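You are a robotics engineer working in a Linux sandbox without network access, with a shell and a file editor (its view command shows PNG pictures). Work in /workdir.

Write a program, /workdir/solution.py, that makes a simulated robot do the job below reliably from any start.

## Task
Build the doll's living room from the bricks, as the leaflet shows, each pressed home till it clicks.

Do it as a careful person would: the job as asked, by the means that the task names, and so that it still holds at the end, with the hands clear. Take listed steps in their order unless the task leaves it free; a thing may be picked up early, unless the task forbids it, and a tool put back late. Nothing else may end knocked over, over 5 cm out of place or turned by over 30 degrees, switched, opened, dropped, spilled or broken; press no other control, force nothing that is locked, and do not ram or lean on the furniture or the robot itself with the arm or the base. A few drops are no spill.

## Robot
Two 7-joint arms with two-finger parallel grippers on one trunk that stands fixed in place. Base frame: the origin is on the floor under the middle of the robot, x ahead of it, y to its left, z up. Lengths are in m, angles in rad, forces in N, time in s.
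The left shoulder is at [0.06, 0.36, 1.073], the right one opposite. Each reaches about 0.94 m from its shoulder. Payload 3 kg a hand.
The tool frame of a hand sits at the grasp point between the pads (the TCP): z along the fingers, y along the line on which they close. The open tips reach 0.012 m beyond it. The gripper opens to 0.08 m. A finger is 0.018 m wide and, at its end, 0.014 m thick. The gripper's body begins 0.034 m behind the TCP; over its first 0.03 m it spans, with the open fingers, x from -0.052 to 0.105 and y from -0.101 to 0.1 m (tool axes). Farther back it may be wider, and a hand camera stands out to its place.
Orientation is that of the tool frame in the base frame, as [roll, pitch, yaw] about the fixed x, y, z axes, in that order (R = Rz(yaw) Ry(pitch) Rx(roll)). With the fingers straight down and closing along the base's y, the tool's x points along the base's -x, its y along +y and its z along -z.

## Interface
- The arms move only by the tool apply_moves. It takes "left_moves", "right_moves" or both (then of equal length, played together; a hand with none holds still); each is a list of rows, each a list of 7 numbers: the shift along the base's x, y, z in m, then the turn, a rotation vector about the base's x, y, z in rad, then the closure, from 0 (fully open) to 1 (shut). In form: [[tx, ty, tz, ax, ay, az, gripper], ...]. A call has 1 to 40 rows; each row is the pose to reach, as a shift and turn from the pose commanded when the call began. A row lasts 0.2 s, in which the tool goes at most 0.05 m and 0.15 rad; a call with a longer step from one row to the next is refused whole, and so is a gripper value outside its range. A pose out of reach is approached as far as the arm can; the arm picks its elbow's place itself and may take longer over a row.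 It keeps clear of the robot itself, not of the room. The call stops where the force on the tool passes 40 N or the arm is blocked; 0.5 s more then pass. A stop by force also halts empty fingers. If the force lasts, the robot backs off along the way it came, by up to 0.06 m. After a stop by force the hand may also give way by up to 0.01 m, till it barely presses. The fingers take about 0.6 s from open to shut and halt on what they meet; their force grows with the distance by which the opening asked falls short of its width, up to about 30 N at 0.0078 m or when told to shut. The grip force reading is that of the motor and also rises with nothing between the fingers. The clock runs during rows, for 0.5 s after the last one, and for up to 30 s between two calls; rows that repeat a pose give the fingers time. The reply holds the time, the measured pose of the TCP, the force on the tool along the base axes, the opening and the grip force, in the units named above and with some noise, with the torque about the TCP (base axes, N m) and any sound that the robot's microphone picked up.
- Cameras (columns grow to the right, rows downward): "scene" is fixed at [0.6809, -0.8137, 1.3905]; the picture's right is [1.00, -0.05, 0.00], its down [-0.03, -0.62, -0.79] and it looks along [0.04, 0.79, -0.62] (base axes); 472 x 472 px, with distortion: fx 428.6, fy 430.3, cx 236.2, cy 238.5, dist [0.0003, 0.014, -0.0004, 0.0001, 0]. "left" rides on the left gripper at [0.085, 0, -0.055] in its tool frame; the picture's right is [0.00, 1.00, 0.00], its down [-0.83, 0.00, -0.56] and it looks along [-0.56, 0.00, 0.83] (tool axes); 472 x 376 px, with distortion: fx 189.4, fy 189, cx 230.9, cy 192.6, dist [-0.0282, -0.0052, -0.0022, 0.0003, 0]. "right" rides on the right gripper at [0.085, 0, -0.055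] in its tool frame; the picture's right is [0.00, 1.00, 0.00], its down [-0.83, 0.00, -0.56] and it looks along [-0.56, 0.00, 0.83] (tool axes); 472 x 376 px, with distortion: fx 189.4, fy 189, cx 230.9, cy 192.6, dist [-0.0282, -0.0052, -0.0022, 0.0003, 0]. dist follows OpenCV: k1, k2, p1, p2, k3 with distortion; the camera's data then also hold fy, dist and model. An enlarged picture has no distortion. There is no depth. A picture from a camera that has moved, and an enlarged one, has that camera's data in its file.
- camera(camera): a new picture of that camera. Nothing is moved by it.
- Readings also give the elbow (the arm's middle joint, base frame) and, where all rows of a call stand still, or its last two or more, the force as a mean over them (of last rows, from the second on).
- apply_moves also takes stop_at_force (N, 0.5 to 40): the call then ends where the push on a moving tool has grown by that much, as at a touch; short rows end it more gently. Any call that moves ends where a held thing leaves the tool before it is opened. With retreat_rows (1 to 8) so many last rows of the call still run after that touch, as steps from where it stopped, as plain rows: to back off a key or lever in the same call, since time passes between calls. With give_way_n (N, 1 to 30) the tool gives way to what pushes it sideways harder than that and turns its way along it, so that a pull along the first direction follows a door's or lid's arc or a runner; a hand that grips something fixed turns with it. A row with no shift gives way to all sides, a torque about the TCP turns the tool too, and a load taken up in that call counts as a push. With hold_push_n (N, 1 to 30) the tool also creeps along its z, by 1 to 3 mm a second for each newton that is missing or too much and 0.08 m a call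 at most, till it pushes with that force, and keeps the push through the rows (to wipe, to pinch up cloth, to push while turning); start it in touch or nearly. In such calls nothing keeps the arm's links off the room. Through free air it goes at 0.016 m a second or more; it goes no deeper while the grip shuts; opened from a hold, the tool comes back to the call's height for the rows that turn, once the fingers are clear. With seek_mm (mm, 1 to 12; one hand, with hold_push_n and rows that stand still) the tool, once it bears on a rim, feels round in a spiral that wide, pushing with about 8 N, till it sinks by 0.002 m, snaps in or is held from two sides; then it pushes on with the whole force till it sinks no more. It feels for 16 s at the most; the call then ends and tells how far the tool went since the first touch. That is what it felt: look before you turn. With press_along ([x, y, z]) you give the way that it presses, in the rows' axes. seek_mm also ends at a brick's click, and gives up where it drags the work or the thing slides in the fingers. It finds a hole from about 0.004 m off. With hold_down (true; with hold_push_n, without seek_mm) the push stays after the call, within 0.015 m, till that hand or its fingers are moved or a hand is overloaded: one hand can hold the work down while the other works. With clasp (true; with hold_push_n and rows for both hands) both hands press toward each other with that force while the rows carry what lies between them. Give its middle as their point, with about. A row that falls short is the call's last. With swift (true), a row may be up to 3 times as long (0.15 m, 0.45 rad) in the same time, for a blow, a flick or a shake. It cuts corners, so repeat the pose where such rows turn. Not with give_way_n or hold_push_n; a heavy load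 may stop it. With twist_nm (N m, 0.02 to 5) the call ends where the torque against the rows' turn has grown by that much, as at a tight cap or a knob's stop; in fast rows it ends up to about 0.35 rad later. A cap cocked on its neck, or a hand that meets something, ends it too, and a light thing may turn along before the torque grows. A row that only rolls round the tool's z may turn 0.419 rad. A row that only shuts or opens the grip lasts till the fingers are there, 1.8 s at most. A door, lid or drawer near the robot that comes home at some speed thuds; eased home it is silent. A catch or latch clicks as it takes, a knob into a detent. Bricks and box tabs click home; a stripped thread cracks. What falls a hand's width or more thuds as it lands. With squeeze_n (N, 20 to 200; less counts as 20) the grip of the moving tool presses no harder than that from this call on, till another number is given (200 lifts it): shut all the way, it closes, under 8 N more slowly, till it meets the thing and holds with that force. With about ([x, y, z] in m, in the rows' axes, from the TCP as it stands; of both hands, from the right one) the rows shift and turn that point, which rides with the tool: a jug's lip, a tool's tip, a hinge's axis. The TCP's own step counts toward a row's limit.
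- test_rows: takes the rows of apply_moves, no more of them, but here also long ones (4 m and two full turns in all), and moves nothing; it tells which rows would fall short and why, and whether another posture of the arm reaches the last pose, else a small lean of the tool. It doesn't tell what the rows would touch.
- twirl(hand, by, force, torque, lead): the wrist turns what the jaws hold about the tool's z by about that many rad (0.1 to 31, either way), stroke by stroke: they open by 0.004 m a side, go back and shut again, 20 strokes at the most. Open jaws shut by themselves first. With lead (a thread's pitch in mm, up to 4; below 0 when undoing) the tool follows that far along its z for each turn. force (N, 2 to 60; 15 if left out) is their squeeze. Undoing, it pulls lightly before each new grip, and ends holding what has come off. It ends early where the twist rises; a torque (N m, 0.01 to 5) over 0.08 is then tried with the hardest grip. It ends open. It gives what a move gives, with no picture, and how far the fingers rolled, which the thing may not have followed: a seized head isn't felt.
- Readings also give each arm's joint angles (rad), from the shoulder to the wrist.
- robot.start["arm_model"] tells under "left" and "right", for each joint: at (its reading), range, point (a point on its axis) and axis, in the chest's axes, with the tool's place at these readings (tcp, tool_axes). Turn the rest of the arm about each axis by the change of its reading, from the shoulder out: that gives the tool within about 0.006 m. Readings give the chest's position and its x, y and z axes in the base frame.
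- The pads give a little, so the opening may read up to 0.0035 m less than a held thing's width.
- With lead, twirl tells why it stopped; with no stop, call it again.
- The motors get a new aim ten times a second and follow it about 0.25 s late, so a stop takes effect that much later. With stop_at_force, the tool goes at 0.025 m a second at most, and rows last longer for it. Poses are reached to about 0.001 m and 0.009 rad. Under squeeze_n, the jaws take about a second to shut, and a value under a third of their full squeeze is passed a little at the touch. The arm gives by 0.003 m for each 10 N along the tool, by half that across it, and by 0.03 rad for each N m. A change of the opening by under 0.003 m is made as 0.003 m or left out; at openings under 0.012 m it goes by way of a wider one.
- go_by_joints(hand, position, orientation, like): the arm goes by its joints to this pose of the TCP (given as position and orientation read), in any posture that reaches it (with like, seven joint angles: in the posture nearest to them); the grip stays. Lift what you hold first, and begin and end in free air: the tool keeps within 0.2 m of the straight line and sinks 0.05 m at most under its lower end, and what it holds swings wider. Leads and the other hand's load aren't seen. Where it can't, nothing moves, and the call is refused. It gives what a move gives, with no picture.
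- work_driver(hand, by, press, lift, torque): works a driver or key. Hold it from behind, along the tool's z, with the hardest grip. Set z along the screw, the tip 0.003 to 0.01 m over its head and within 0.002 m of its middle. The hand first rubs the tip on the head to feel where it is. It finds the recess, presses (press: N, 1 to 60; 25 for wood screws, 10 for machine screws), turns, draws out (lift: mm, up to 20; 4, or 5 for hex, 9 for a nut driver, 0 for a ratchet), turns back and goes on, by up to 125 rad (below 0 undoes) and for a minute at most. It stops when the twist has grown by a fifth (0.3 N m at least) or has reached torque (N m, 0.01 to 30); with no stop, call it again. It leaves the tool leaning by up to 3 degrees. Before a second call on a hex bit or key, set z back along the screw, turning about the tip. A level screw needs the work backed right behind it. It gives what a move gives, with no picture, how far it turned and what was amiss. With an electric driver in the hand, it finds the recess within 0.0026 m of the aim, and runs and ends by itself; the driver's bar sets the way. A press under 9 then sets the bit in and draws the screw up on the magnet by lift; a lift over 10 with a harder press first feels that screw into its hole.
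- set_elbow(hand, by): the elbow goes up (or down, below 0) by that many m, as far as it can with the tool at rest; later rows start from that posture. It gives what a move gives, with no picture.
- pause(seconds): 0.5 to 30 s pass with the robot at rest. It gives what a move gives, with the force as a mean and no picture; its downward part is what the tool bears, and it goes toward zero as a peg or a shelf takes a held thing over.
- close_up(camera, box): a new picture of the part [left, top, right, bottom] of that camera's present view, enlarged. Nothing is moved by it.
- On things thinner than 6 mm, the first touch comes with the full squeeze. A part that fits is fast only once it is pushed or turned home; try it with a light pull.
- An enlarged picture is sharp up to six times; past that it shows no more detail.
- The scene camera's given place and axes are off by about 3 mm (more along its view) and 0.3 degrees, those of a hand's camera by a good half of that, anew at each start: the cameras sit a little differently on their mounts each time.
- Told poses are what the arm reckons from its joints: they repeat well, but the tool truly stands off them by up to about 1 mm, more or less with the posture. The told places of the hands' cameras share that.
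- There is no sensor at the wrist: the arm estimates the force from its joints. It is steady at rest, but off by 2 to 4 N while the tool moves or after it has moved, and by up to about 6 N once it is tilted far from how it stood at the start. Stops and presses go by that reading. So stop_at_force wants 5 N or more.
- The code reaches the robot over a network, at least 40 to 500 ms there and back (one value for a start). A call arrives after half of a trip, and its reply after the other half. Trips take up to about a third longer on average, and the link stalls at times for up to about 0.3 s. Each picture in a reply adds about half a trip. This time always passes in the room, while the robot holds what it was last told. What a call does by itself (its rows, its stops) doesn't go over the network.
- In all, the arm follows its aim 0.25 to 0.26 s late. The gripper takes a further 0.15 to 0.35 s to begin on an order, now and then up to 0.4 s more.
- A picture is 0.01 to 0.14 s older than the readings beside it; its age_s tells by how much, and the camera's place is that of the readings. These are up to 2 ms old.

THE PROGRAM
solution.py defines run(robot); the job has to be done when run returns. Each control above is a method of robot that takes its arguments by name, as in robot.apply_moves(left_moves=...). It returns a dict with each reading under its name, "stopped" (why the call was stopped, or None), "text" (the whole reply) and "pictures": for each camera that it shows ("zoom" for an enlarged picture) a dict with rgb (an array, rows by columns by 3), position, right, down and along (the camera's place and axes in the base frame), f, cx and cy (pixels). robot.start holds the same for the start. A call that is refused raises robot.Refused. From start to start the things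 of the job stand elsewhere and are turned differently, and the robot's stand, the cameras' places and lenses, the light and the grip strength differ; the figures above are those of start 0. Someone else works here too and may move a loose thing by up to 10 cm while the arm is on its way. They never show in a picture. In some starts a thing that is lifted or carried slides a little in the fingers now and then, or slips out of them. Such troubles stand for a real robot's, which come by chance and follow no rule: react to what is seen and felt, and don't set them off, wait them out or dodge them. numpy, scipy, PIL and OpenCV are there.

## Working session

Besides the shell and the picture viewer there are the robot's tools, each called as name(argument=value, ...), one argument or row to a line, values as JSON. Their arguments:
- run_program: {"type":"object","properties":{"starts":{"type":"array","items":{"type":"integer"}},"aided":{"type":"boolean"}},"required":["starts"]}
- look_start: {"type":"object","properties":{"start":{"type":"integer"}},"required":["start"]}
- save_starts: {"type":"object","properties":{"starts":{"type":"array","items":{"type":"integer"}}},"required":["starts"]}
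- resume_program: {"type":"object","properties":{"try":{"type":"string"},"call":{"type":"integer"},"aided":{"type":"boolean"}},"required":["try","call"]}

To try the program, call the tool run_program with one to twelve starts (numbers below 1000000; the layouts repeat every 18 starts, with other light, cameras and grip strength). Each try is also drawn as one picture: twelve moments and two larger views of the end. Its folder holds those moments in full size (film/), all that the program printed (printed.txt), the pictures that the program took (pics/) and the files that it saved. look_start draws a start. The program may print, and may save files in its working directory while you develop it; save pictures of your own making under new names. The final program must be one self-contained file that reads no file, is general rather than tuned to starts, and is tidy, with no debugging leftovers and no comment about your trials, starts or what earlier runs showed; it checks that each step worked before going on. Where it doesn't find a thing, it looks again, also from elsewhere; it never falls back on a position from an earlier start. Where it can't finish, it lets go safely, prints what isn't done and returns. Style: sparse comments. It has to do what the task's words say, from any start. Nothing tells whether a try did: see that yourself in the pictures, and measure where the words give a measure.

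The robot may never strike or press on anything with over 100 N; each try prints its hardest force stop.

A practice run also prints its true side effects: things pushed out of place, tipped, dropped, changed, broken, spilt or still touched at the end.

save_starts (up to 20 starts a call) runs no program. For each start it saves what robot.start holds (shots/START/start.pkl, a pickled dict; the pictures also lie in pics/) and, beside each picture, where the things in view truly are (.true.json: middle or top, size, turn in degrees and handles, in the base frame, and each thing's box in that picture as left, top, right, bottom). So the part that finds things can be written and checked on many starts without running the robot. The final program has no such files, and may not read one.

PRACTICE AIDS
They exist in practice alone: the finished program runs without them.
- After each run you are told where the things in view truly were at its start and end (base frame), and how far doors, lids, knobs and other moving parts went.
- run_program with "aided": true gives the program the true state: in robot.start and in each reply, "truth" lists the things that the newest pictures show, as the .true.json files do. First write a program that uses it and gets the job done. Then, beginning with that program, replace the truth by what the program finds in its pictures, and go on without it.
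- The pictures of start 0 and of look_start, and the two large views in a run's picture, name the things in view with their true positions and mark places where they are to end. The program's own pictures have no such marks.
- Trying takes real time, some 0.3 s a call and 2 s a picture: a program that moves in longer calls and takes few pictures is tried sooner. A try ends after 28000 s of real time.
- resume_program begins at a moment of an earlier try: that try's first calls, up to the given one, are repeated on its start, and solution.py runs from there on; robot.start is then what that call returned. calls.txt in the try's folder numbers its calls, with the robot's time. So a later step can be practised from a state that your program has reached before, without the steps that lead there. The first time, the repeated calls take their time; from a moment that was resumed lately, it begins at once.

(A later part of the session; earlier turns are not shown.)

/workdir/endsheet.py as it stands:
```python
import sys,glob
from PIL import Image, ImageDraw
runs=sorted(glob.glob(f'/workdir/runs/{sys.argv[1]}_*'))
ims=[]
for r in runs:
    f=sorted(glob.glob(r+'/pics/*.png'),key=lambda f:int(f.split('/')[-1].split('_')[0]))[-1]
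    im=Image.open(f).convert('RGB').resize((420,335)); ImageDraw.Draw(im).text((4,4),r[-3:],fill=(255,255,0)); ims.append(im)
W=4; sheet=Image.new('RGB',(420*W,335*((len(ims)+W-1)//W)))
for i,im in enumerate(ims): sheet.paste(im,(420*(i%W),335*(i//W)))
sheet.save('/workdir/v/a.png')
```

run_program(
  starts=[512,513,514,515,516,517],
)

```text
start 512: the program ran to its end; ended at 1076 s after 567 calls; force stops 0; side effects: none; picture: runs/025_start512/film.png
truly, at the start (base frame, m): beige base plate middle [0.752, 0.013, 0.751], turned -93.0 degrees; red two-by-three brick middle [0.89, 0.373, 0.758], turned -93.0 degrees; red two-by-three brick middle [0.768, 0.376, 0.758], turned 89.0 degrees; red two-by-three brick middle [0.747, -0.157, 0.758], turned 85.0 degrees; red two-by-three brick middle [0.679, -0.343, 0.758], turned 87.0 degrees; red two-by-three brick middle [0.812, -0.161, 0.758], turned -93.0 degrees; red two-by-three brick middle [0.762, 0.3, 0.758], turned -91.0 degrees; blue two-by-two building tile middle [0.828, 0.307, 0.749], turned 85.0 degrees; white two-by-two building tile middle [0.742, -0.227, 0.749], turned -89.0 degrees; white two-by-two building tile middle [0.807, -0.305, 0.749], turned -96.0 degrees; blue two-by-two building tile middle [0.696, 0.202, 0.749], turned 88.0 degrees; red one-by-four brick middle [0.69, 0.281, 0.758], turned 87.0 degrees; red one-by-four brick middle [0.693, 0.375, 0.758], turned 89.0 degrees; red two-by-three brick middle [0.826, 0.376, 0.758], turned 91.0 degrees; red two-by-three brick middle [0.804, -0.235, 0.758], turned -91.0 degrees; white two-by-two brick middle [0.89, 0.305, 0.758], turned 88.0 degrees
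truly, at the end (base frame, m): beige base plate middle [0.753, 0.023, 0.751], turned -95.0 degrees; red two-by-three brick middle [0.8, 0.099, 0.783], turned -5.0 degrees; red two-by-three brick middle [0.797, 0.067, 0.764], turned 175.0 degrees; red two-by-three brick middle [0.791, 0.003, 0.764], turned 175.0 degrees; red two-by-three brick middle [0.785, -0.061, 0.783], turned -5.0 degrees; red two-by-three brick middle [0.785, -0.061, 0.764], turned 175.0 degrees; red two-by-three brick middle [0.8, 0.099, 0.764], turned -5.0 degrees; blue two-by-two building tile middle [0.789, 0.068, 0.775], turned -5.0 degrees; white two-by-two building tile middle [0.786, 0.036, 0.775], turned -95.0 degrees; white two-by-two building tile middle [0.783, 0.004, 0.775], turned 175.0 degrees; blue two-by-two building tile middle [0.78, -0.028, 0.775], turned 85.0 degrees; red one-by-four brick middle [0.805, -0.014, 0.783], turned 85.0 degrees; red one-by-four brick middle [0.811, 0.049, 0.783], turned 85.0 degrees; red two-by-three brick middle [0.794, 0.035, 0.764], turned -5.0 degrees; red two-by-three brick middle [0.788, -0.029, 0.764], turned -5.0 degrees; white two-by-two brick middle [0.725, 0.073, 0.764], turned 85.0 degrees
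trying again: the red 2x3 brick is no longer there
trying again: the white 2x2 brick is no longer there
the living room is built

start 513: the program ran to its end; ended at 1169 s after 599 calls; force stops 0; side effects: none; picture: runs/025_start513/film.png
truly, at the start (base frame, m): beige base plate middle [0.76, -0.065, 0.751], turned -92.0 degrees; red two-by-three brick middle [0.889, 0.298, 0.758], turned -91.0 degrees; red two-by-three brick middle [0.767, 0.297, 0.758], turned 91.0 degrees; red two-by-three brick middle [0.758, -0.236, 0.758], turned 87.0 degrees; red two-by-three brick middle [0.696, -0.423, 0.758], turned 88.0 degrees; red two-by-three brick middle [0.824, -0.237, 0.758], turned -92.0 degrees; red two-by-three brick middle [0.762, 0.222, 0.758], turned -90.0 degrees; blue two-by-two building tile middle [0.828, 0.23, 0.749], turned 87.0 degrees; white two-by-two building tile middle [0.756, -0.305, 0.749], turned -87.0 degrees; white two-by-two building tile middle [0.822, -0.382, 0.749], turned -95.0 degrees; blue two-by-two building tile middle [0.698, 0.122, 0.749], turned 89.0 degrees; red one-by-four brick middle [0.69, 0.201, 0.758], turned 89.0 degrees; red one-by-four brick middle [0.691, 0.295, 0.758], turned 90.0 degrees; red two-by-three brick middle [0.824, 0.299, 0.758], turned 93.0 degrees; red two-by-three brick middle [0.818, -0.312, 0.758], turned -90.0 degrees; white two-by-two brick middle [0.89, 0.23, 0.758], turned 89.0 degrees
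truly, at the end (base frame, m): beige base plate middle [0.759, -0.062, 0.751], turned -91.0 degrees; red two-by-three brick middle [0.8, 0.018, 0.783], turned -1.0 degrees; red two-by-three brick middle [0.8, -0.014, 0.764], turned 179.0 degrees; red two-by-three brick middle [0.799, -0.078, 0.764], turned 179.0 degrees; red two-by-three brick middle [0.798, -0.142, 0.783], turned -1.0 degrees; red two-by-three brick middle [0.798, -0.11, 0.764], turned 179.0 degrees; red two-by-three brick middle [0.8, 0.018, 0.764], turned -1.0 degrees; blue two-by-two building tile middle [0.792, -0.014, 0.775], turned -1.0 degrees; white two-by-two building tile middle [0.791, -0.046, 0.775], turned -91.0 degrees; white two-by-two building tile middle [0.791, -0.078, 0.775], turned 179.0 degrees; blue two-by-two building tile middle [0.79, -0.11, 0.775], turned 89.0 degrees; red one-by-four brick middle [0.815, -0.094, 0.783], turned 89.0 degrees; red one-by-four brick middle [0.816, -0.03, 0.783], turned 89.0 degrees; red two-by-three brick middle [0.799, -0.046, 0.764], turned -1.0 degrees; red two-by-three brick middle [0.798, -0.142, 0.764], turned -1.0 degrees; white two-by-two brick middle [0.728, -0.013, 0.764], turned 89.0 degrees
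the living room is built

start 514: the program ran to its end; ended at 2295 s after 1003 calls; force stops 0; side effects: dolls on the floor; picture: runs/025_start514/film.png
truly, at the start (base frame, m): beige base plate middle [0.747, -0.043, 0.751], turned -90.0 degrees; red two-by-three brick middle [0.865, 0.324, 0.758], turned -90.0 degrees; red two-by-three brick middle [0.743, 0.32, 0.758], turned 93.0 degrees; red two-by-three brick middle [0.75, -0.213, 0.758], turned 88.0 degrees; red two-by-three brick middle [0.693, -0.402, 0.758], turned 90.0 degrees; red two-by-three brick middle [0.815, -0.213, 0.758], turned -90.0 degrees; red two-by-three brick middle [0.741, 0.244, 0.758], turned -88.0 degrees; blue two-by-two building tile middle [0.806, 0.255, 0.749], turned 88.0 degrees; white two-by-two building tile middle [0.75, -0.283, 0.749], turned -86.0 degrees; white two-by-two building tile middle [0.818, -0.357, 0.749], turned -93.0 degrees; blue two-by-two building tile middle [0.68, 0.143, 0.749], turned 91.0 degrees; red one-by-four brick middle [0.67, 0.221, 0.758], turned 91.0 degrees; red one-by-four brick middle [0.668, 0.315, 0.758], turned 92.0 degrees; red two-by-three brick middle [0.801, 0.323, 0.758], turned 95.0 degrees; red two-by-three brick middle [0.812, -0.288, 0.758], turned -88.0 degrees; white two-by-two brick middle [0.868, 0.256, 0.758], turned 91.0 degrees
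truly, at the end (base frame, m): beige base plate middle [0.68, 0.009, 0.751], turned -90.0 degrees; red two-by-three brick middle [0.865, 0.325, 0.758], turned -90.0 degrees; red two-by-three brick middle [0.72, 0.025, 0.764], turned 0.0 degrees; red two-by-three brick middle [0.72, -0.007, 0.764], turned 180.0 degrees; red two-by-three brick middle [0.72, -0.071, 0.764], turned 0.0 degrees; red two-by-three brick middle [0.72, -0.039, 0.764], turned 0.0 degrees; red two-by-three brick middle [0.741, 0.245, 0.758], turned -88.0 degrees; blue two-by-two building tile middle [0.713, 0.057, 0.775], turned 0.0 degrees; white two-by-two building tile middle [0.712, 0.025, 0.775], turned -91.0 degrees; white two-by-two building tile middle [0.712, -0.007, 0.775], turned 180.0 degrees; blue two-by-two building tile middle [0.712, -0.039, 0.775], turned 90.0 degrees; red one-by-four brick middle [0.736, -0.023, 0.783], turned 90.0 degrees; red one-by-four brick middle [0.209, -0.159, 0.008], turned -139.0 degrees; red two-by-three brick middle [0.72, 0.057, 0.764], turned 0.0 degrees; red two-by-three brick middle [0.721, 0.089, 0.764], turned 0.0 degrees; white two-by-two brick middle [0.869, 0.256, 0.758], turned 91.0 degrees
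trying again: stopped in row 14 (right hand): the held thing left the tool; the commanded pose is now the measured one
trying again: stopped in row 6 (left hand): the held thing left the tool; the commanded pose is now the measured one
trying again: no red 1x4 brick is to be had
trying again: no red 1x4 brick is to be had
trying again: no red 1x4 brick is to be had
trying again: no red 1x4 brick is to be had
trying again: no red 1x4 brick is to be had
trying again: no red 1x4 brick is to be had
trying again: no red 1x4 brick is to be had
trying again: no red 1x4 brick is to be had
stopped: no red 1x4 brick is to be had
not built: red 1x4 brick, red 2x3 brick, red 2x3 brick, brown 2x2 brick, white 2x2 brick, white 2x2 brick, orange 2x6 plate, green round brick, pink round plate

start 515: the program ran to its end; ended at 1107 s after 618 calls; force stops 0; side effects: none; picture: runs/025_start515/film.png
truly, at the start (base frame, m): beige base plate middle [0.754, 0.053, 0.751], turned -94.0 degrees; red two-by-three brick middle [0.898, 0.411, 0.758], turned -94.0 degrees; red two-by-three brick middle [0.777, 0.415, 0.758], turned 88.0 degrees; red two-by-three brick middle [0.745, -0.117, 0.758], turned 84.0 degrees; red two-by-three brick middle [0.674, -0.302, 0.758], turned 85.0 degrees; red two-by-three brick middle [0.81, -0.122, 0.758], turned -94.0 degrees; red two-by-three brick middle [0.769, 0.34, 0.758], turned -92.0 degrees; blue two-by-two building tile middle [0.834, 0.346, 0.749], turned 84.0 degrees; white two-by-two building tile middle [0.739, -0.187, 0.749], turned -90.0 degrees; white two-by-two building tile middle [0.802, -0.266, 0.749], turned -97.0 degrees; blue two-by-two building tile middle [0.7, 0.243, 0.749], turned 86.0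 degrees; red one-by-four brick middle [0.696, 0.322, 0.758], turned 86.0 degrees; red one-by-four brick middle [0.701, 0.416, 0.758], turned 87.0 degrees; red two-by-three brick middle [0.834, 0.414, 0.758], turned 90.0 degrees; red two-by-three brick middle [0.801, -0.196, 0.758], turned -92.0 degrees; white two-by-two brick middle [0.897, 0.342, 0.758], turned 87.0 degrees
truly, at the end (base frame, m): beige base plate middle [0.743, 0.05, 0.751], turned -97.0 degrees; red two-by-three brick middle [0.793, 0.125, 0.783], turned -7.0 degrees; red two-by-three brick middle [0.793, 0.125, 0.764], turned 173.0 degrees; red two-by-three brick middle [0.781, 0.03, 0.764], turned 173.0 degrees; red two-by-three brick middle [0.777, -0.002, 0.764], turned -7.0 degrees; red two-by-three brick middle [0.773, -0.034, 0.783], turned 173.0 degrees; red two-by-three brick middle [0.789, 0.093, 0.764], turned 173.0 degrees; blue two-by-two building tile middle [0.781, 0.094, 0.775], turned -7.0 degrees; white two-by-two building tile middle [0.777, 0.062, 0.775], turned -97.0 degrees; white two-by-two building tile middle [0.773, 0.03, 0.775], turned 173.0 degrees; blue two-by-two building tile middle [0.769, -0.001, 0.775], turned 83.0 degrees; red one-by-four brick middle [0.795, 0.012, 0.783], turned 83.0 degrees; red one-by-four brick middle [0.803, 0.075, 0.783], turned 83.0 degrees; red two-by-three brick middle [0.785, 0.061, 0.764], turned -7.0 degrees; red two-by-three brick middle [0.773, -0.034, 0.764], turned 173.0 degrees; white two-by-two brick middle [0.717, 0.102, 0.764], turned 83.0 degrees
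trying again: the red 2x3 brick is no longer there
trying again: stopped in row 6 (left hand): the held thing left the tool; the commanded pose is now the measured one
the living room is built

start 516: the program ran to its end; ended at 1221 s after 652 calls; force stops 0; side effects: none; picture: runs/025_start516/film.png
truly, at the start (base frame, m): beige base plate middle [0.746, 0.045, 0.751], turned -92.0 degrees; red two-by-three brick middle [0.88, 0.406, 0.758], turned -92.0 degrees; red two-by-three brick middle [0.758, 0.407, 0.758], turned 90.0 degrees; red two-by-three brick middle [0.743, -0.126, 0.758], turned 86.0 degrees; red two-by-three brick middle [0.677, -0.313, 0.758], turned 87.0 degrees; red two-by-three brick middle [0.808, -0.129, 0.758], turned -92.0 degrees; red two-by-three brick middle [0.753, 0.332, 0.758], turned -91.0 degrees; blue two-by-two building tile middle [0.818, 0.339, 0.749], turned 86.0 degrees; white two-by-two building tile middle [0.739, -0.195, 0.749], turned -88.0 degrees; white two-by-two building tile middle [0.804, -0.273, 0.749], turned -96.0 degrees; blue two-by-two building tile middle [0.687, 0.233, 0.749], turned 88.0 degrees; red one-by-four brick middle [0.681, 0.311, 0.758], turned 88.0 degrees; red one-by-four brick middle [0.683, 0.405, 0.758], turned 89.0 degrees; red two-by-three brick middle [0.816, 0.408, 0.758], turned 92.0 degrees; red two-by-three brick middle [0.801, -0.203, 0.758], turned -90.0 degrees; white two-by-two brick middle [0.881, 0.338, 0.758], turned 89.0 degrees
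truly, at the end (base frame, m): beige base plate middle [0.74, 0.064, 0.751], turned -95.0 degrees; red two-by-three brick middle [0.787, 0.14, 0.783], turned -5.0 degrees; red two-by-three brick middle [0.787, 0.14, 0.764], turned 175.0 degrees; red two-by-three brick middle [0.779, 0.045, 0.764], turned 175.0 degrees; red two-by-three brick middle [0.773, -0.019, 0.783], turned -5.0 degrees; red two-by-three brick middle [0.773, -0.019, 0.764], turned 175.0 degrees; red two-by-three brick middle [0.784, 0.108, 0.764], turned -5.0 degrees; blue two-by-two building tile middle [0.776, 0.109, 0.775], turned -4.0 degrees; white two-by-two building tile middle [0.773, 0.077, 0.775], turned -95.0 degrees; white two-by-two building tile middle [0.771, 0.045, 0.775], turned 175.0 degrees; blue two-by-two building tile middle [0.768, 0.013, 0.775], turned 85.0 degrees; red one-by-four brick middle [0.793, 0.027, 0.783], turned 85.0 degrees; red one-by-four brick middle [0.799, 0.091, 0.783], turned 85.0 degrees; red two-by-three brick middle [0.781, 0.077, 0.764], turned -5.0 degrees; red two-by-three brick middle [0.776, 0.013, 0.764], turned -5.0 degrees; white two-by-two brick middle [0.712, 0.114, 0.764], turned 85.0 degrees
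trying again: the base plate has moved
trying again: stopped in row 5 (left hand): the held thing left the tool; the commanded pose is now the measured one
trying again: stopped in row 11 (right hand): the held thing left the tool; the commanded pose is now the measured one
the living room is built

start 517: the program ran to its end; ended at 1159 s after 664 calls; force stops 0; side effects: none; picture: runs/025_start517/film.png
truly, at the start (base frame, m): beige base plate middle [0.738, -0.033, 0.751], turned -93.0 degrees; red two-by-three brick middle [0.875, 0.328, 0.758], turned -93.0 degrees; red two-by-three brick middle [0.753, 0.33, 0.758], turned 90.0 degrees; red two-by-three brick middle [0.732, -0.203, 0.758], turned 85.0 degrees; red two-by-three brick middle [0.665, -0.389, 0.758], turned 87.0 degrees; red two-by-three brick middle [0.797, -0.206, 0.758], turned -93.0 degrees; red two-by-three brick middle [0.747, 0.254, 0.758], turned -91.0 degrees; blue two-by-two building tile middle [0.812, 0.261, 0.749], turned 85.0 degrees; white two-by-two building tile middle [0.728, -0.273, 0.749], turned -89.0 degrees; white two-by-two building tile middle [0.792, -0.351, 0.749], turned -96.0 degrees; blue two-by-two building tile middle [0.68, 0.156, 0.749], turned 88.0 degrees; red one-by-four brick middle [0.674, 0.235, 0.758], turned 88.0 degrees; red one-by-four brick middle [0.678, 0.329, 0.758], turned 89.0 degrees; red two-by-three brick middle [0.81, 0.33, 0.758], turned 92.0 degrees; red two-by-three brick middle [0.79, -0.281, 0.758], turned -91.0 degrees; white two-by-two brick middle [0.875, 0.259, 0.758], turned 88.0 degrees
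truly, at the end (base frame, m): beige base plate middle [0.732, -0.032, 0.751], turned -91.0 degrees; red two-by-three brick middle [0.773, 0.047, 0.783], turned -1.0 degrees; red two-by-three brick middle [0.773, 0.047, 0.764], turned 179.0 degrees; red two-by-three brick middle [0.772, -0.049, 0.764], turned 179.0 degrees; red two-by-three brick middle [0.771, -0.113, 0.783], turned -1.0 degrees; red two-by-three brick middle [0.771, -0.113, 0.764], turned 179.0 degrees; red two-by-three brick middle [0.773, 0.015, 0.764], turned 179.0 degrees; blue two-by-two building tile middle [0.765, 0.015, 0.775], turned -1.0 degrees; white two-by-two building tile middle [0.764, -0.017, 0.775], turned -91.0 degrees; white two-by-two building tile middle [0.764, -0.049, 0.775], turned 179.0 degrees; blue two-by-two building tile middle [0.763, -0.081, 0.775], turned -1.0 degrees; red one-by-four brick middle [0.787, -0.065, 0.783], turned 89.0 degrees; red one-by-four brick middle [0.788, -0.001, 0.783], turned 89.0 degrees; red two-by-three brick middle [0.772, -0.017, 0.764], turned -1.0 degrees; red two-by-three brick middle [0.771, -0.081, 0.764], turned -1.0 degrees; white two-by-two brick middle [0.701, 0.016, 0.764], turned 89.0 degrees
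trying again: the red 2x3 brick is no longer there
trying again: stopped in row 14 (right hand): the held thing left the tool; the commanded pose is now the measured one
trying again: stopped in row 3 (left hand): the held thing left the tool; the commanded pose is now the measured one
the living room is built
```

View /workdir/runs/025_start514/film.png

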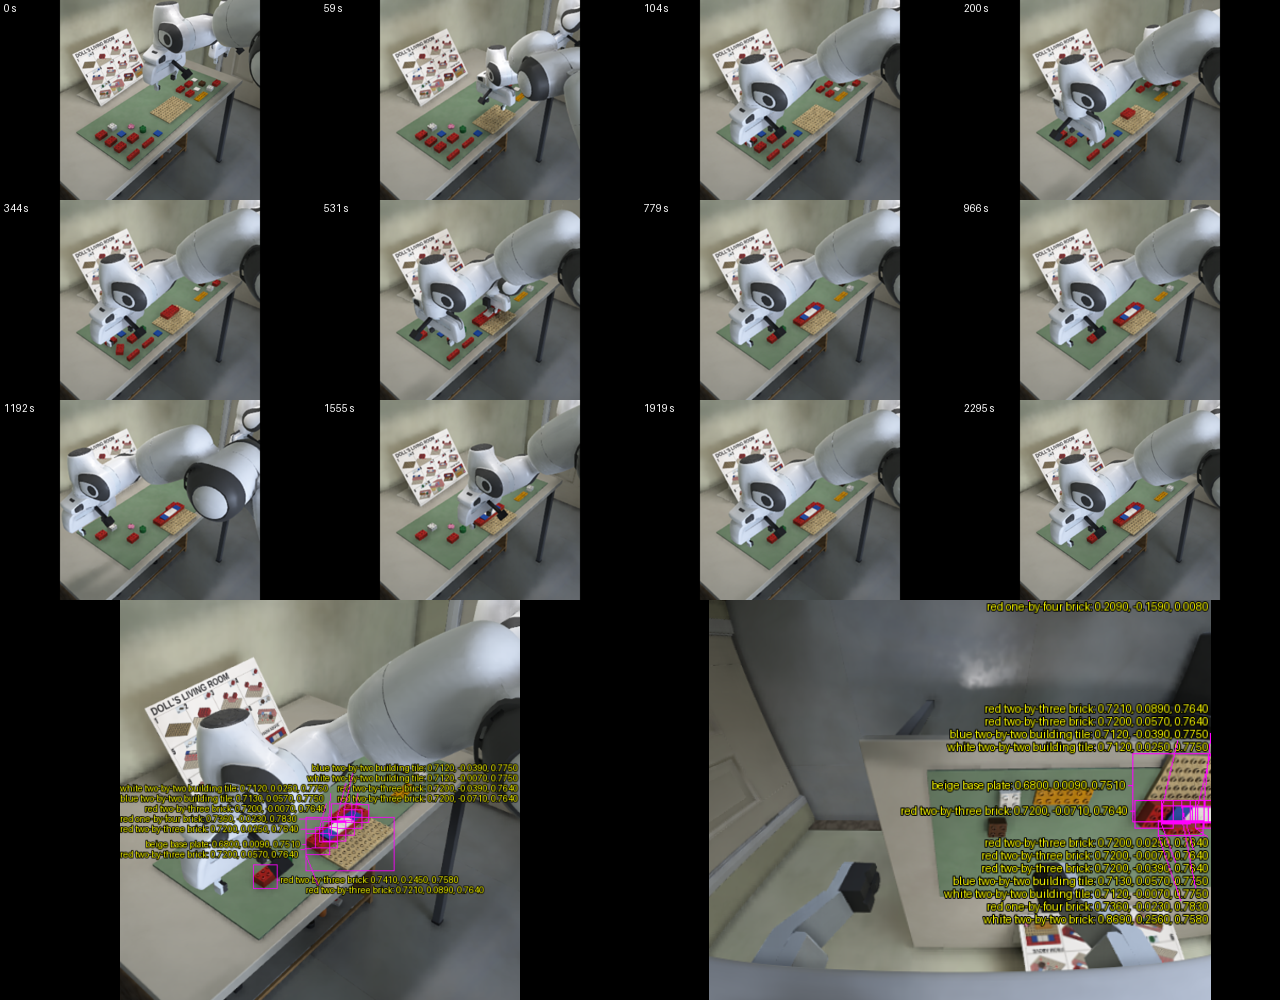

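```bash
cd /workdir && ls runs/025_start514 && cat runs/025_start514/printed.txt && grep -n "left the tool" runs/025_start514/calls.txt | head; wc -l runs/025_start514/calls.txt; head -5 runs/025_start514/calls.txt; ls src; wc -l src/*; python3 endsheet.py 025
```

```text
calls.txt
film
film.png
pics
printed.txt
solution.py
trying again: stopped in row 14 (right hand): the held thing left the tool; the commanded pose is now the measured one
trying again: stopped in row 6 (left hand): the held thing left the tool; the commanded pose is now the measured one
trying again: no red 1x4 brick is to be had
trying again: no red 1x4 brick is to be had
trying again: no red 1x4 brick is to be had
trying again: no red 1x4 brick is to be had
trying again: no red 1x4 brick is to be had
trying again: no red 1x4 brick is to be had
trying again: no red 1x4 brick is to be had
trying again: no red 1x4 brick is to be had
stopped: no red 1x4 brick is to be had
not built: red 1x4 brick, red 2x3 brick, red 2x3 brick, brown 2x2 brick, white 2x2 brick, white 2x2 brick, orange 2x6 plate, green round brick, pink round plate
1003 runs/025_start514/calls.txt
1 2.5 s apply_moves
2 4.5 s apply_moves
3 6.8 s apply_moves
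4 7.1 s camera
5 9.4 s apply_moves
10_geometry.py
20_vision.py
30_colour.py
35_stray.py
40_hand.py
50_scene.py
60_job.py
  174 src/10_geometry.py
  266 src/20_vision.py
  263 src/30_colour.py
  170 src/35_stray.py
  219 src/40_hand.py
  200 src/50_scene.py
  749 src/60_job.py
 2041 total
```

```bash
cd /workdir && cat src/60_job.py
```

```text
LEANS = np.radians([0, 12, 22, 32, 42])
BACK_LEANS = np.radians([-20, -10])
SLANTS = [pose(turn=(roll, 0, 0)) @ DOWN @ pose(turn=(0, lean, 0))
          for roll in (0, -0.35, 0.35) for lean in np.radians(range(-20, 53, 2))]
SPREAD = 0.066
HOVER = STUD_H + 0.0015
ATTEMPTS = 10
Grasp = namedtuple("Grasp", "cost hand piece tool width gap final")
Load = namedtuple("Load", "kind T width")
Seating = namedtuple("Seating", "hand frame fast")


def seat_of(kind, row, column, bricks):
    x, y = row + (kind.nx - BASE.nx) / 2, (BASE.ny - kind.ny) / 2 - column
    return pose((x * PITCH, y * PITCH, FLAT + bricks * BRICK))


def tips_at(position, heading, lean=0.0):
    """The tool's pose with the lowest edge of its fingertips at the height of position."""
    height = TIP * np.cos(lean) + 0.009 * abs(np.sin(lean))
    return upright(np.add(position, (0, 0, height)), heading) @ pose(turn=(0, lean, 0))


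def grip_on(kind, lean=0.0):
    """The tool's pose in the frame of a piece that it grips across the piece's x."""
    return tips_at((0, 0, 0.0025 if kind.height == FLAT else 0.008), -np.pi / 2, lean)


def tips_on(kind):
    return tips_at((0, 0, full_height(kind)), -np.pi / 2)


def quarter_turn(quarters):
    return level((0, 0, 0), quarters * np.pi / 2)


def laying(held):
    """The turn of the tool in which a held piece stands as nearly upright as the room over the mat allows."""
    return min(SLANTS, key=lambda tool: tilt_of(tool @ held) + 0.6 * abs(tool[2, 1]) + 0.02 * abs(tool[2, 0]))


def topsy_turvy(held):
    """Whether a piece's top faces away from the hand that holds it."""
    return tilt_of(held) < 0.4


def pinches(piece):
    """The ways to get a piece in any pose between the pads, as cost, tool and width, the best first."""
    kind, T = piece
    points, normals = skin(kind, 0.002)
    if kind.studs:
        studs, facings = skin(kind._replace(nx=kind.nx - 0.4, ny=kind.ny - 0.4, height=STUD_H, round=False), 0.002)
        points, normals = np.vstack([points, studs + (0, 0, kind.height)]), np.vstack([normals, facings])
    areas = np.linalg.norm(normals, axis=1)
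    middle, found = T @ pose((0, 0, kind.height / 2)), []
    axis = T[:2, 2] if kind.round else T[:2, np.argmin(np.abs(T[2, :2]))]
    for turn, lean in itertools.product(np.radians(np.arange(0, 360, 15)), (*BACK_LEANS, *LEANS)):
        centred = upright(middle[:3, 3], np.arctan2(axis[1], axis[0]) + turn) @ pose(turn=(0, lean, 0))
        held = inverse(centred) @ T
        p, facing = carry(held, points), normals @ held[1, :3] / areas
        tilt = 1.2 if topsy_turvy(held) else tilt_of(laying(held) @ held)
        length = np.ptp(p[:, 0])
        for ahead, up in itertools.product(spread(length / 2, 0.004), np.arange(0, 0.044, 0.0015)):
            tool = shifted(centred @ pose((ahead, 0, 0)), (0, 0, up))
            x, y, z = (p - (ahead, 0, 0) - up * centred[2, :3]).T
            swept = (np.abs(x) < 0.009) & (z < TIP)
            if not swept.any() or z.min() < -0.03:
                continue
            low, high = y[swept].min(), y[swept].max()
            on_pads = swept & (z > -0.007)
            touching = on_pads & (y < low + 0.003) & (facing < -0.6), on_pads & (y > high - 0.003) & (facing > 0.6)
            hold = min(areas[side].sum() for side in touching)
            if hold > 3e-5:
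                skew = np.arccos(min(np.abs(facing[side]).max() for side in touching).clip(0, 1))
                cost = (tilt * (5 + 20 * length) + 8 * skew + abs(lean) + 40 * abs(ahead) - 20 * up
                        - np.log(min(hold, 2e-4)))
                found.append((cost, tool @ pose((0, (low + high) / 2, 0)), high - low))
    return sorted(found, key=lambda pinch: pinch[0])


class Builder:
    def __init__(self, robot):
        self.troubles = (Setback, robot.Refused)
        self.ear = Ear()
        self.hands = [Hand(robot, "left", self.ear), Hand(robot, "right", self.ear)]
        self.scene = Scene()
        self.todo = [(kind, seat_of(kind, *place)) for _, kind, *place in LEAFLET]
        self.active = None
        self.seating = None
        self.ruled_out = []
        self.pulled = np.zeros(3)

    # Getting about

    def safe_height(self, hand, *goals):
        hull = carry(hand.load.T, hull_points(hand.load.kind)) if hand.load else np.zeros((1, 3))
        return self.scene.top() + max(TIP, *(-(hull @ T[2, :3]).min() for T in (hand.pose, *goals))) + 0.012

    def travel(self, hand, goal, above=None):
        """Takes the hand to goal, or to so much over the safe height above it."""
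        if self.active not in (None, hand):
            self.park(self.active)
        self.active, height = hand, self.safe_height(hand, goal)
        hand.travel(goal if above is None else raised(goal, height + above), height)

    def park(self, hand):
        hand.gap = 0 if hand.load else FULL_GAP
        place = (0.6, 0.42 * hand.side, self.scene.floor + 0.24)
        hand.travel(upright(place, hand.heading(hand.aim)), self.safe_height(hand))

    def look_outs(self, hands):
        for (x, y), hand in itertools.product(LOOK_OUTS, hands):
            self.travel(hand, hand.within_reach(upright((x, y * hand.side, self.scene.floor + 0.23), 0)))
            view = hand.look()
            hand.balance = mat_colour(view)
            yield hand, view

    def find_plate(self, sights):
        """The first of these pictures that shows the plate."""
        for hand, view in sights:
            if self.scene.see_plate(hand, view):
                return view
        raise Setback("the base plate is not to be seen")

    def take_stock(self, hand):
        """Brings plate and pieces up to date, from here if the plate shows."""
        self.scene.scan(hand, self.find_plate(itertools.chain([(hand, hand.look())], self.look_outs([hand]))))

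    # Before building

    def survey(self, hand):
        view = self.find_plate(self.look_outs([hand]))
        self.scene.widen_mat(hand, view)
        self.scene.scan(hand, view)

    def calibrate(self, hand):
        """Measures the camera's mount on the plate, from three sides and by touch."""
        scene = self.scene
        self.make_reachable(hand, *next(job for job in self.todo if job[1][1, 3] * hand.side > 0))
        cameras, sightings = [], []
        for heading in (-np.pi, -np.pi / 2, 0):
            place = scene.plate[:3, 3] + (-0.01, 0.02 * hand.side, 0.12)
            self.travel(hand, hand.within_reach(upright(place, heading * hand.side)))
            view = hand.look(scene.plate[:3, 3], 0.13)
            if not scene.track_plate(hand, view, scene.plate, FREE):
                raise Setback("the base plate has moved")
            cameras.append(view.told)
            sightings.append(inverse(view.frame) @ scene.plate)
        _, spot = self.contact([hand], np.zeros(3))
        floor = scene.plate[2, 3] + self.touch_studs(hand, level(scene.plate[:3, 3], yaw_of(scene.plate)) @ spot)
        hand.rise(self.safe_height(hand))
        fix, misfit = solve_mount(cameras, sightings, floor)
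        if misfit > 3.5:
            raise Setback("the views of the base plate disagree")
        hand.adjust(fix, scene.floor - floor)

    # Sliding the plate

    def serves(self, plate, hand, kind, seat):
        """Whether this hand can press the piece home with the plate there."""
        return hand.slack(plate @ seat @ grip_on(kind)) > 0 and self.scene.inset((plate @ seat)[:2, 3]) > 0.016

    def likely_hand(self, kind, seat):
        sides = {np.sign(p.T[1, 3] - self.scene.plate[1, 3]) for p in self.scene.loose if p.kind == kind}
        side = sides.pop() if len(sides) == 1 else np.sign(seat[1, 3])
        return self.hands[0 if side > 0 else 1]

    def in_the_way(self, shift):
        """The loose pieces that the plate would come too near on this slide."""
        rim = carry(self.scene.plate, at_height(grid(half_size(BASE), 0.008), 0))
        swept = np.vstack([rim + share * shift for share in (0.5, 1)])
        return [piece for piece, solid in zip(self.scene.loose, self.scene.lying())
                if clearance(swept, [solid]) < np.clip(clearance(rim, [solid]) - 0.002, 0.004, 0.012)]

    def make_reachable(self, hand, kind, seat):
        """Slides the plate, if it has to, to where this piece and as many of the next as can be are in reach."""
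        scene = self.scene
        jobs = [(hand, kind, seat)] + [(self.likely_hand(*job), *job) for job in self.todo[1:]]

        def worth(shift):
            corners = [shifted(scene.plate, shift + 0.004 * np.array(d)) for d in ((1, 1, 0), (1, -1, 0), (-1, 0, 0))]
            served = itertools.takewhile(lambda job: all(self.serves(plate, *job) for plate in corners), jobs)
            return len(list(served)) - 20 * np.linalg.norm(shift + self.pulled)

        for _ in range(5):
            if self.serves(scene.plate, hand, kind, seat):
                return
            shifts = [s for s in grid((0.22, 0.15, 0), 0.01) if self.serves(shifted(scene.plate, s), hand, kind, seat)
                      and scene.inset((scene.plate[:3, 3] + s)[:2]) > 0.022]
            if not shifts:
                break
            shift = next((s for s in sorted(shifts, key=worth, reverse=True) if not self.in_the_way(s)), None)
            if shift is None:
                self.clear_away(self.in_the_way(min(shifts, key=np.linalg.norm)))
            else:
                self.slide_plate(shift)
        raise Setback("the base plate can't be brought within reach")

    def contact(self, hands, shift):
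        """A hand and its pose, in the plate's frame, with the spread fingers on free studs and able to follow shift."""
        scene, options = self.scene, []
        for hand, along, across, heading, lean in itertools.product(
                hands, spread(0.032, 0.032), spread(0.048, PITCH), (0, np.pi), LEANS[:-1]):
            spot = tips_at((along, across, full_height(BASE)), heading, lean)
            tool = scene.on_floor(scene.plate) @ spot
            if all(hand.reaches(T) and scene.inset(T[:2, 3]) > 0.016 for T in (tool, shifted(tool, shift))):
                turn = abs(hand.heading(tool) - hand.heading(hand.pose))
                cost = 20 * abs(across) + 40 * abs(along) + 12 * lean + 0.1 * turn + 0.5 * (hand is not self.active)
                options.append((cost, hand, spot))
        for _, hand, spot in sorted(options, key=lambda option: option[0]):
            points = hand_points(scene.on_floor(scene.plate) @ spot, SPREAD)
            if clearance(points, scene.built()[1:] + scene.lying()) > 0.004:
                return hand, spot
        raise Setback("the base plate is out of reach")

    def touch_studs(self, hand, tool):
        """Sets the spread fingers on the plate's studs; returns how much higher than expected they are felt."""
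        hand.gap = SPREAD
        self.travel(hand, tool, 0)
        if not hand.feel(shifted(tool, (0, 0, -0.009))) or abs(hand.pose[2, 3] - tool[2, 3]) > 0.007:
            raise Setback("the base plate is not felt where it was seen")
        return hand.pose[2, 3] - tool[2, 3] - 0.0003

    def slide_plate(self, shift):
        scene = self.scene
        hand, spot = self.contact(self.hands, shift)
        goal = shifted(scene.plate, shift)
        self.watch_plate(hand, spot)
        shift = (goal - scene.plate)[:3, 3] * (1, 1, 0)
        self.touch_studs(hand, scene.on_floor(scene.plate) @ spot)
        hand.move(shifted(hand.aim, shift), 0.008, hold_push_n=6, press_along=[0, 0, -1])
        hand.rise(self.safe_height(hand))
        scene.plate = goal
        self.pulled += shift
        self.watch_plate(hand, spot)

    def watch_plate(self, hand, spot):
        """Finds the plate from above a spot on it."""
        expected = self.scene.plate
        hand.gap = SPREAD
        self.travel(hand, self.scene.on_floor(expected) @ spot, 0.03)
        self.take_stock(hand)
        if apart(expected, self.scene.plate) > 0.015:
            raise Setback("the base plate has moved")

    # Fetching a piece

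    def best_grasp(self, hand, piece):
        kind, others = piece.kind, self.scene.built() + self.scene.lying(but=piece)
        others = [solid for solid in others if apart(solid.frame, piece.T) < 0.3]
        standing, grasps = level(piece.T[:3, 3], yaw_of(piece.T)), []
        for quarters, lean, spare in itertools.product(range(4), LEANS, (0.008, 0.004)):
            T = standing @ quarter_turn(quarters)
            tool, width = T @ grip_on(kind, lean), 2 * half_size(kind)[quarters % 2]
            gap, heading = width + 2 * spare, hand.heading(tool)
            if gap > FULL_GAP or not hand.reaches(tool):
                continue
            room = clearance(hand_points(tool, gap), others)
            if room > 0.001:
                square = quarters % 2 == 0 or kind.nx == kind.ny
                final = square and lean == 0
                cost = (3 * (not final) + 2 * lean + 150 * (0.008 - spare) + 300 * max(0.004 - room, 0)
                        + 0.1 * abs(heading + hand.side * np.pi / 2) + 0.05 * abs(heading - hand.heading(hand.pose)))
                grasps.append(Grasp(cost, hand, Piece(kind, T if square else standing), tool, width, gap, final))
        return min(grasps, key=lambda grasp: grasp.cost, default=None)

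    def grasps(self, pieces):
        return list(filter(None, (self.best_grasp(hand, piece) for piece in pieces for hand in self.hands)))

    def choose(self, kind, seat):
        """The handiest grasp of a piece of this kind, looking around if none is known."""
        scene, sights = self.scene, self.look_outs(self.hands)

        def cost(grasp):
            across = grasp.hand.side * (grasp.tool[1, 3] - scene.plate[1, 3]) < 0
            return (grasp.cost + 20 * (grasp.piece.kind != kind) + 6 * (grasp.hand.side * seat[1, 3] < 0) + 4 * across
                    + apart(grasp.tool, scene.plate))

        while True:
            known = [piece for piece in scene.loose
                     if piece.kind == kind or (alike(piece.kind, kind) and not near(piece, self.ruled_out, 0.01))]
            grasps = self.grasps(known)
            if grasps:
                return min(grasps, key=cost)
            hand, view = next(sights, (None, None))
            if hand is None:
                break
            scene.widen_mat(hand, view)
            scene.see_plate(hand, view)
            scene.scan(hand, view)
        stray = next((piece for piece in known if piece.kind == kind), Piece(kind, scene.plate))
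        scene.forget(*stray)
        scene.strays.append(stray)
        raise Setback(f"no {kind.name} is to be had")

    def pick(self, kind, grasp):
        """Looks again from close above, then takes the piece; returns the grasp as it was made."""
        hand, scene = grasp.hand, self.scene
        for height in (0.055, 0.08, 0.04, 0.1):
            hand.gap = grasp.gap
            self.travel(hand, shifted(grasp.tool, (0, 0, height)), 0)
            sharp = scene.scan(hand, hand.look())
            there = [piece for piece in scene.loose if alike(piece.kind, kind) and near(piece, [grasp.piece], 0.03)]
< truncated lines 306-444 >
... scene.built() + scene.lying() if apart(solid.frame, piece.T) < 0.3]
        hands = sorted(self.hands, key=lambda hand: hand is not self.active)
        grasps = []
        for spare, room in ((0.007, 0.003), (0.004, 0.001)):
            for (cost, tool, width), hand in itertools.product(options, hands):
                if width + 2 * spare > FULL_GAP or not hand.reaches(tool) or hand.side * tool[1, 3] < -0.15:
                    continue
                points = np.vstack([hand_points(tool, gap) for gap in (width, width + 2 * spare)])
                over_mat = points[:, 2].min() > scene.floor + 0.002
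                if over_mat and clearance(points + (0, 0, room - 0.0007), others) > room:
                    grasps.append(Grasp(cost - 100 * spare, hand, piece, tool, width, width + 2 * spare, False))
                    break
        return min(grasps, key=lambda grasp: grasp.cost, default=None)

    def counter_grasp(self, taker, giver):
        """The best grasp, from its top, of the piece that the other hand holds out."""
        piece, grasps = Piece(giver.load.kind, giver.pose @ giver.load.T), []
        for cost, relative, width in pinches(Piece(piece.kind, np.eye(4))):
            tool, gap = piece.T @ relative, width + 0.014
            if gap <= FULL_GAP and taker.reaches(tool) and all(
                    clearance(hand_points(tool, opening), giver.cover()) > 0.004 for opening in (width, gap)):
                twist = abs(taker.heading(tool) - taker.mid_heading(tool))
                grasps.append(Grasp(cost + 0.2 * twist, taker, piece, tool, width, gap, False))
                if cost > grasps[0].cost:
                    break
        if not grasps:
            raise Setback(f"the {piece.kind.name} can't be handed over")
        return min(grasps, key=lambda grasp: grasp.cost)

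    def turn_over(self, giver):
        """Passes a piece to the other hand, fingers facing fingers, so that its top comes up; returns that hand."""
        taker, height, back = self.hands[giver.side > 0], self.scene.floor + 0.2, pose((0, 0, -0.04))
        giver.rise(height)
        try:
            giver.travel(pose((0.72, 0, height), (-giver.side * np.pi / 2, 0, 0)) @ DOWN, height)
            self.scene.see_load(giver, giver.look(giver.pose[:3, 3], 0.08))
            grasp = self.counter_grasp(taker, giver)
            taker.gap = grasp.gap
            for tool in (grasp.tool @ back @ back @ back, grasp.tool @ back):
                taker.move(tool)
            self.close_on(grasp, 0.004)
            self.release(giver)
            self.active = taker
        finally:
            for hand in (giver, taker):
                hand.move(hand.aim @ back, 0.015)
            self.park(self.hands[self.active.side > 0])
            self.active.move(upright((0.72, 0.15 * self.active.side, height), self.active.heading(self.active.aim)))
        return taker

    def retrieve(self):
        """Finds the latest stray piece and, unless it stands on the mat ready to be taken, moves it nearer to that."""
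        scene, kind = self.scene, self.scene.strays[-1].kind
        piece = next(filter(None, (self.locate(kind, place) for place in self.whereabouts(scene.strays[-1]))), None)
        if piece is None:
            scene.strays.pop()
            return
        standing = Piece(kind, scene.on_floor(piece.T))
        if tilt_of(piece.T) < 0.1 and piece.T[2, 3] < scene.floor + 0.004 and self.grasps([standing]):
            scene.strays.pop()
            scene.loose.append(standing)
            return
        scene.strays[-1] = piece
        grasp = self.any_grasp(piece)
        if grasp is None:
            self.clear_away([other for other in scene.loose if near(other, [piece], 0.1)])
            return
        grasp.hand.gap = grasp.gap
        self.travel(grasp.hand, grasp.tool, 0)
        shift = scene.see_shift(grasp.hand, piece)
        grasp = grasp._replace(piece=Piece(kind, shifted(piece.T, shift)), tool=shifted(grasp.tool, shift))
        self.take(grasp, 0.35 * grasp.width)
        scene.strays.pop()
        self.put_down(self.turn_over(grasp.hand) if topsy_turvy(grasp.hand.load.T) else grasp.hand, sure=False)

    # Pressing it home

    def way_round(self, hand, kind, seat, tool, gap):
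        """Of the turns that look the same, the one with room for the tool and the camera on the hand's own side."""
        options = []
        for quarters in range(0, 4, 1 if kind.nx == kind.ny else 2):
            turned = seat @ quarter_turn(quarters)
            there = self.scene.plate @ shifted(turned, (0, 0, STUD_H)) @ tool
            room = clearance(hand_points(there, gap), self.scene.built() + self.scene.lying())
            turn = abs(hand.heading(there) + hand.side * np.pi / 2)
            options.append((turn + 10 * (room < 0.001) + 20 * (not hand.reaches(there)), turned))
        return min(options, key=lambda option: option[0])[1]

    def aside(self, kind, seat):
        """A small shift that keeps a piece off its neighbours on the way down."""
        shift = np.zeros(3)
        for other, frame in self.scene.parts:
            between = seat[:3, 3] - frame[:3, 3]
            gaps = np.abs(between[:2]) - half_size(kind) - half_size(other)
            if abs(between[2]) < 0.001 and gaps.min() < -0.002 < gaps.max() < 0.002:
                shift[gaps.argmax()] = 0.0018 * np.sign(between[gaps.argmax()])
        return shift

    def hovering(self, hand, frame, aside=(0, 0, 0)):
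        return self.scene.plate @ shifted(frame, np.add(aside, (0, 0, HOVER))) @ inverse(hand.load.T)

    def check_load(self, hand, view):
        kind = hand.load.kind
        if not self.scene.see_load(hand, view):
            raise Setback(f"the {kind.name} is not seen in the fingers")
        slid = grip_on(kind) @ hand.load.T
        if abs(slid[1, 3]) > 0.007 or abs(slid[2, 3]) > 0.0013 + 0.2 * kind.height or tilt_of(slid) > 0.12:
            raise Setback(f"the {kind.name} has slid in the fingers")

    def bring(self, hand, seat):
        """Carries the piece to just over its studs; returns the seat, turned as the piece will go on."""
        scene, (kind, held, width) = self.scene, hand.load
        frame, aside = self.way_round(hand, kind, seat, inverse(held), width + 0.008), self.aside(kind, seat)
        self.travel(hand, self.hovering(hand, frame, aside), 0)
        view = hand.look((scene.plate @ frame)[:3, 3], 0.11)
        self.check_load(hand, view)
        if not scene.track_plate(hand, view, scene.plate, least=0.6):
            raise Setback("the base plate has moved")
        self.travel(hand, self.hovering(hand, frame, aside), 0)
        if hand.feel(self.hovering(hand, frame, aside)):
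            raise Setback(f"the {kind.name} met something on the way down")
        return frame

    def line_up(self, hand, frame):
        """Sets the piece square over its studs by close pictures; returns how high it then hangs."""
        scene, kind = self.scene, hand.load.kind
        for allowed in np.linspace(0.0004, 0.0011, 10):
            view = hand.look(carry(hand.pose @ hand.load.T, (0, 0, kind.height / 2)), 0.07)
            self.check_load(hand, view)
            if not scene.track_plate(hand, view, scene.plate, shift=0.003, yaw=0.02, least=0.68):
                raise Setback("the base plate is not seen plainly")
            seat = scene.plate @ frame
            off = inverse(seat) @ hand.pose @ hand.load.T
            askew = abs(yaw_of(off)) > 0.006 + allowed / 0.1
            if tilt_of(off) > 0.012 + allowed / 0.06:
                hand.aim = hand.pose
                hand.move(shifted(self.hovering(hand, frame), (0, 0, 0.001)), 0.002)
            elif askew or np.linalg.norm(off[:2, 3]) > allowed:
                shift = (0, 0, HOVER) - off[:3, 3]
                hand.nudge(seat[:3, :3] @ (shift * (1, 1, abs(shift[2]) > 0.0009)), -yaw_of(off) * askew)
            else:
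                return off[2, 3]
        raise Setback(f"the {kind.name} can't be lined up")

    def set_on(self, hand, seat):
        """Puts the piece on its studs and presses; it is let go only once it has entered them."""
        frame, kind = self.bring(hand, seat), hand.load.kind
        height = self.line_up(hand, frame)
        fast = self.ear.fast
        self.seating = Seating(hand, frame, fast)
        entered = hand.press(height - 0.0028, 17) or self.ear.fast > fast or hand.seek()
        # Beside a tile the fingertips come down on studs, so it is pressed home from on top.
        if self.ear.fast == fast and kind.studs:
            entered |= hand.press(0, 33)
        if self.ear.fast == fast and not entered:
            self.seating = None
            raise Setback(f"the {kind.name} does not go onto its studs")
        self.release(hand)

    def inspect(self, hand, kind, frame):
        """The pose of the piece relative to its seat, or None if it isn't seen there from two sides."""
        for turn, height in ((0, 0.03), (0.7, 0.05)):
            tool = self.scene.plate @ frame @ level((0, 0, height), turn * hand.side) @ grip_on(kind)
            hand.rise(tool[2, 3])
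            hand.gap = max(hand.gap, 0.04)
            if apart(tool, hand.pose) > 0.02 or turn:
                self.travel(hand, tool)
            elif hand.opening < 0.01:
                hand.set_gap(hand.gap)
            off = self.scene.see_seat(hand, kind, frame)
            if off is not None:
                return off
        return None

    def press_top(self, hand, kind, frame):
        hand.set_gap(0)
        hand.move(shifted(self.scene.plate @ frame @ tips_on(kind), (0, 0, 0.007)), 0.01)
        hand.press(0.004, 34)

    def make_fast(self, kind, seat):
        """Sees that the piece that was set on is home, and presses it on top if not."""
        hand, frame, fast = self.seating
        for presses_left in (2, 1, 0):
            off = self.inspect(hand, kind, frame)
            centred = off is not None and np.linalg.norm(off[:2, 3]) < 0.002
            sunk = centred and off[2, 3] < 0.0014 and tilt_of(off) < 0.045
            if not (centred and presses_left) or (sunk and self.ear.fast > fast):
                break
            self.press_top(hand, kind, frame)
        self.seating = None
        if self.ear.fast <= fast and not sunk:
            self.scene.strays.append(Piece(kind, self.scene.plate @ frame))
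            raise Setback(f"the {kind.name} did not go home")
        self.scene.parts.append((kind, seat))

    def add(self, kind, seat):
        if self.seating is None:
            self.set_on(self.fetch(kind, seat), seat)
        self.make_fast(kind, seat)

    def reopen(self, kind, seat):
        """Puts a built piece back on the list, as one that has just been set on."""
        hand = self.hands[0 if seat[1, 3] > 0 else 1]
        self.make_reachable(hand, kind, seat)
        self.scene.parts = [part for part in self.scene.parts if part[1] is not seat]
        self.todo.insert(0, (kind, seat))
        self.seating = Seating(hand, self.way_round(hand, kind, seat, tips_on(kind), 0), self.ear.fast)

    def add_next(self):
        self.persist(self.add, *self.todo[0])
        self.todo.pop(0)

    def mend(self):
        """If fewer pieces are fast than are built, presses on the topmost, the latest first, till that is made good."""
        for part in reversed(self.scene.topmost()):
            if self.ear.fast < len(self.scene.parts) - 1:
                self.persist(self.reopen, *part)
                self.add_next()
        self.ear.fast = len(self.scene.parts) - 1

    # The whole job

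    def get_clear(self, hand):
        """Lifts the hand clear, looks at how things stand and puts down what it still holds."""
        scene = self.scene
        if hand.load and (self.seating or hand.opening < hand.load.width - 0.005):
            if not self.seating:
                scene.strays.append(Piece(hand.load.kind, hand.pose @ hand.load.T))
            self.release(hand)
        hand.rise(self.safe_height(hand))
        hand.move(hand.within_reach(raised(hand.aim, scene.floor + 0.15)), 0.02)
        if len(scene.mat):
            self.take_stock(hand)
        if hand.load:
            self.put_down(hand, sure=False)

    def recover(self):
        self.get_clear(self.active)
        for _ in range(5):
            if self.scene.strays:
                self.retrieve()
        self.scene.strays.clear()

    def persist(self, step, *arguments):
        """Does a step, starting it anew after each setback."""
        for attempt in range(1, ATTEMPTS + 1):
            try:
                if attempt > 1:
                    self.recover()
                return step(*arguments)
            except self.troubles as trouble:
                if attempt == ATTEMPTS:
                    raise
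                print("trying again:", trouble)

    def check_model(self):
        scene, hand = self.scene, self.active
        hand.gap = FULL_GAP
        self.travel(hand, hand.within_reach(upright(scene.plate[:3, 3] + (-0.01, 0, 0.14), 0)))
        view = hand.look(scene.plate[:3, 3], 0.13)
        if not scene.track_plate(hand, view, scene.plate):
            raise Setback("the model is not seen where it was built")
        missing = scene.unseen_parts(hand, view)
        if missing:
            raise Setback("not seen in its place: " + ", ".join(kind.name for kind in missing))

    def build(self):
        for hand in self.hands:
            self.park(hand)
        for step, hand in itertools.product((self.survey, self.calibrate), self.hands):
            self.persist(step, hand)
        while self.todo:
            self.add_next()
            self.mend()
        if np.linalg.norm(self.pulled) > 0.035 and not self.in_the_way(-self.pulled):
            with contextlib.suppress(*self.troubles):
                self.slide_plate(-self.pulled)
        self.persist(self.check_model)

    def let_go(self, hand):
        """Sets what the hand still holds on whatever is below it."""
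        if hand.load:
            hand.feel(shifted(hand.aim, (0, 0, self.scene.floor - hand.aim[2, 3])))
            self.release(hand)

    def withdraw(self):
        """Leaves the hands empty and clear, as far as that can be done."""
        for hand in sorted(self.hands, key=lambda hand: hand is not self.active):
            for step in ([self.get_clear] if hand.load else []) + [self.let_go, self.park]:
                try:
                    step(hand)
                except self.troubles as trouble:
                    print("while withdrawing:", trouble)


def run(robot):
    builder = Builder(robot)
    try:
        builder.build()
        print("the living room is built")
    except builder.troubles as trouble:
        print("stopped:", trouble)
    finally:
        builder.withdraw()
    if builder.todo:
        print("not built:", ", ".join(kind.name for kind, _ in builder.todo))
```

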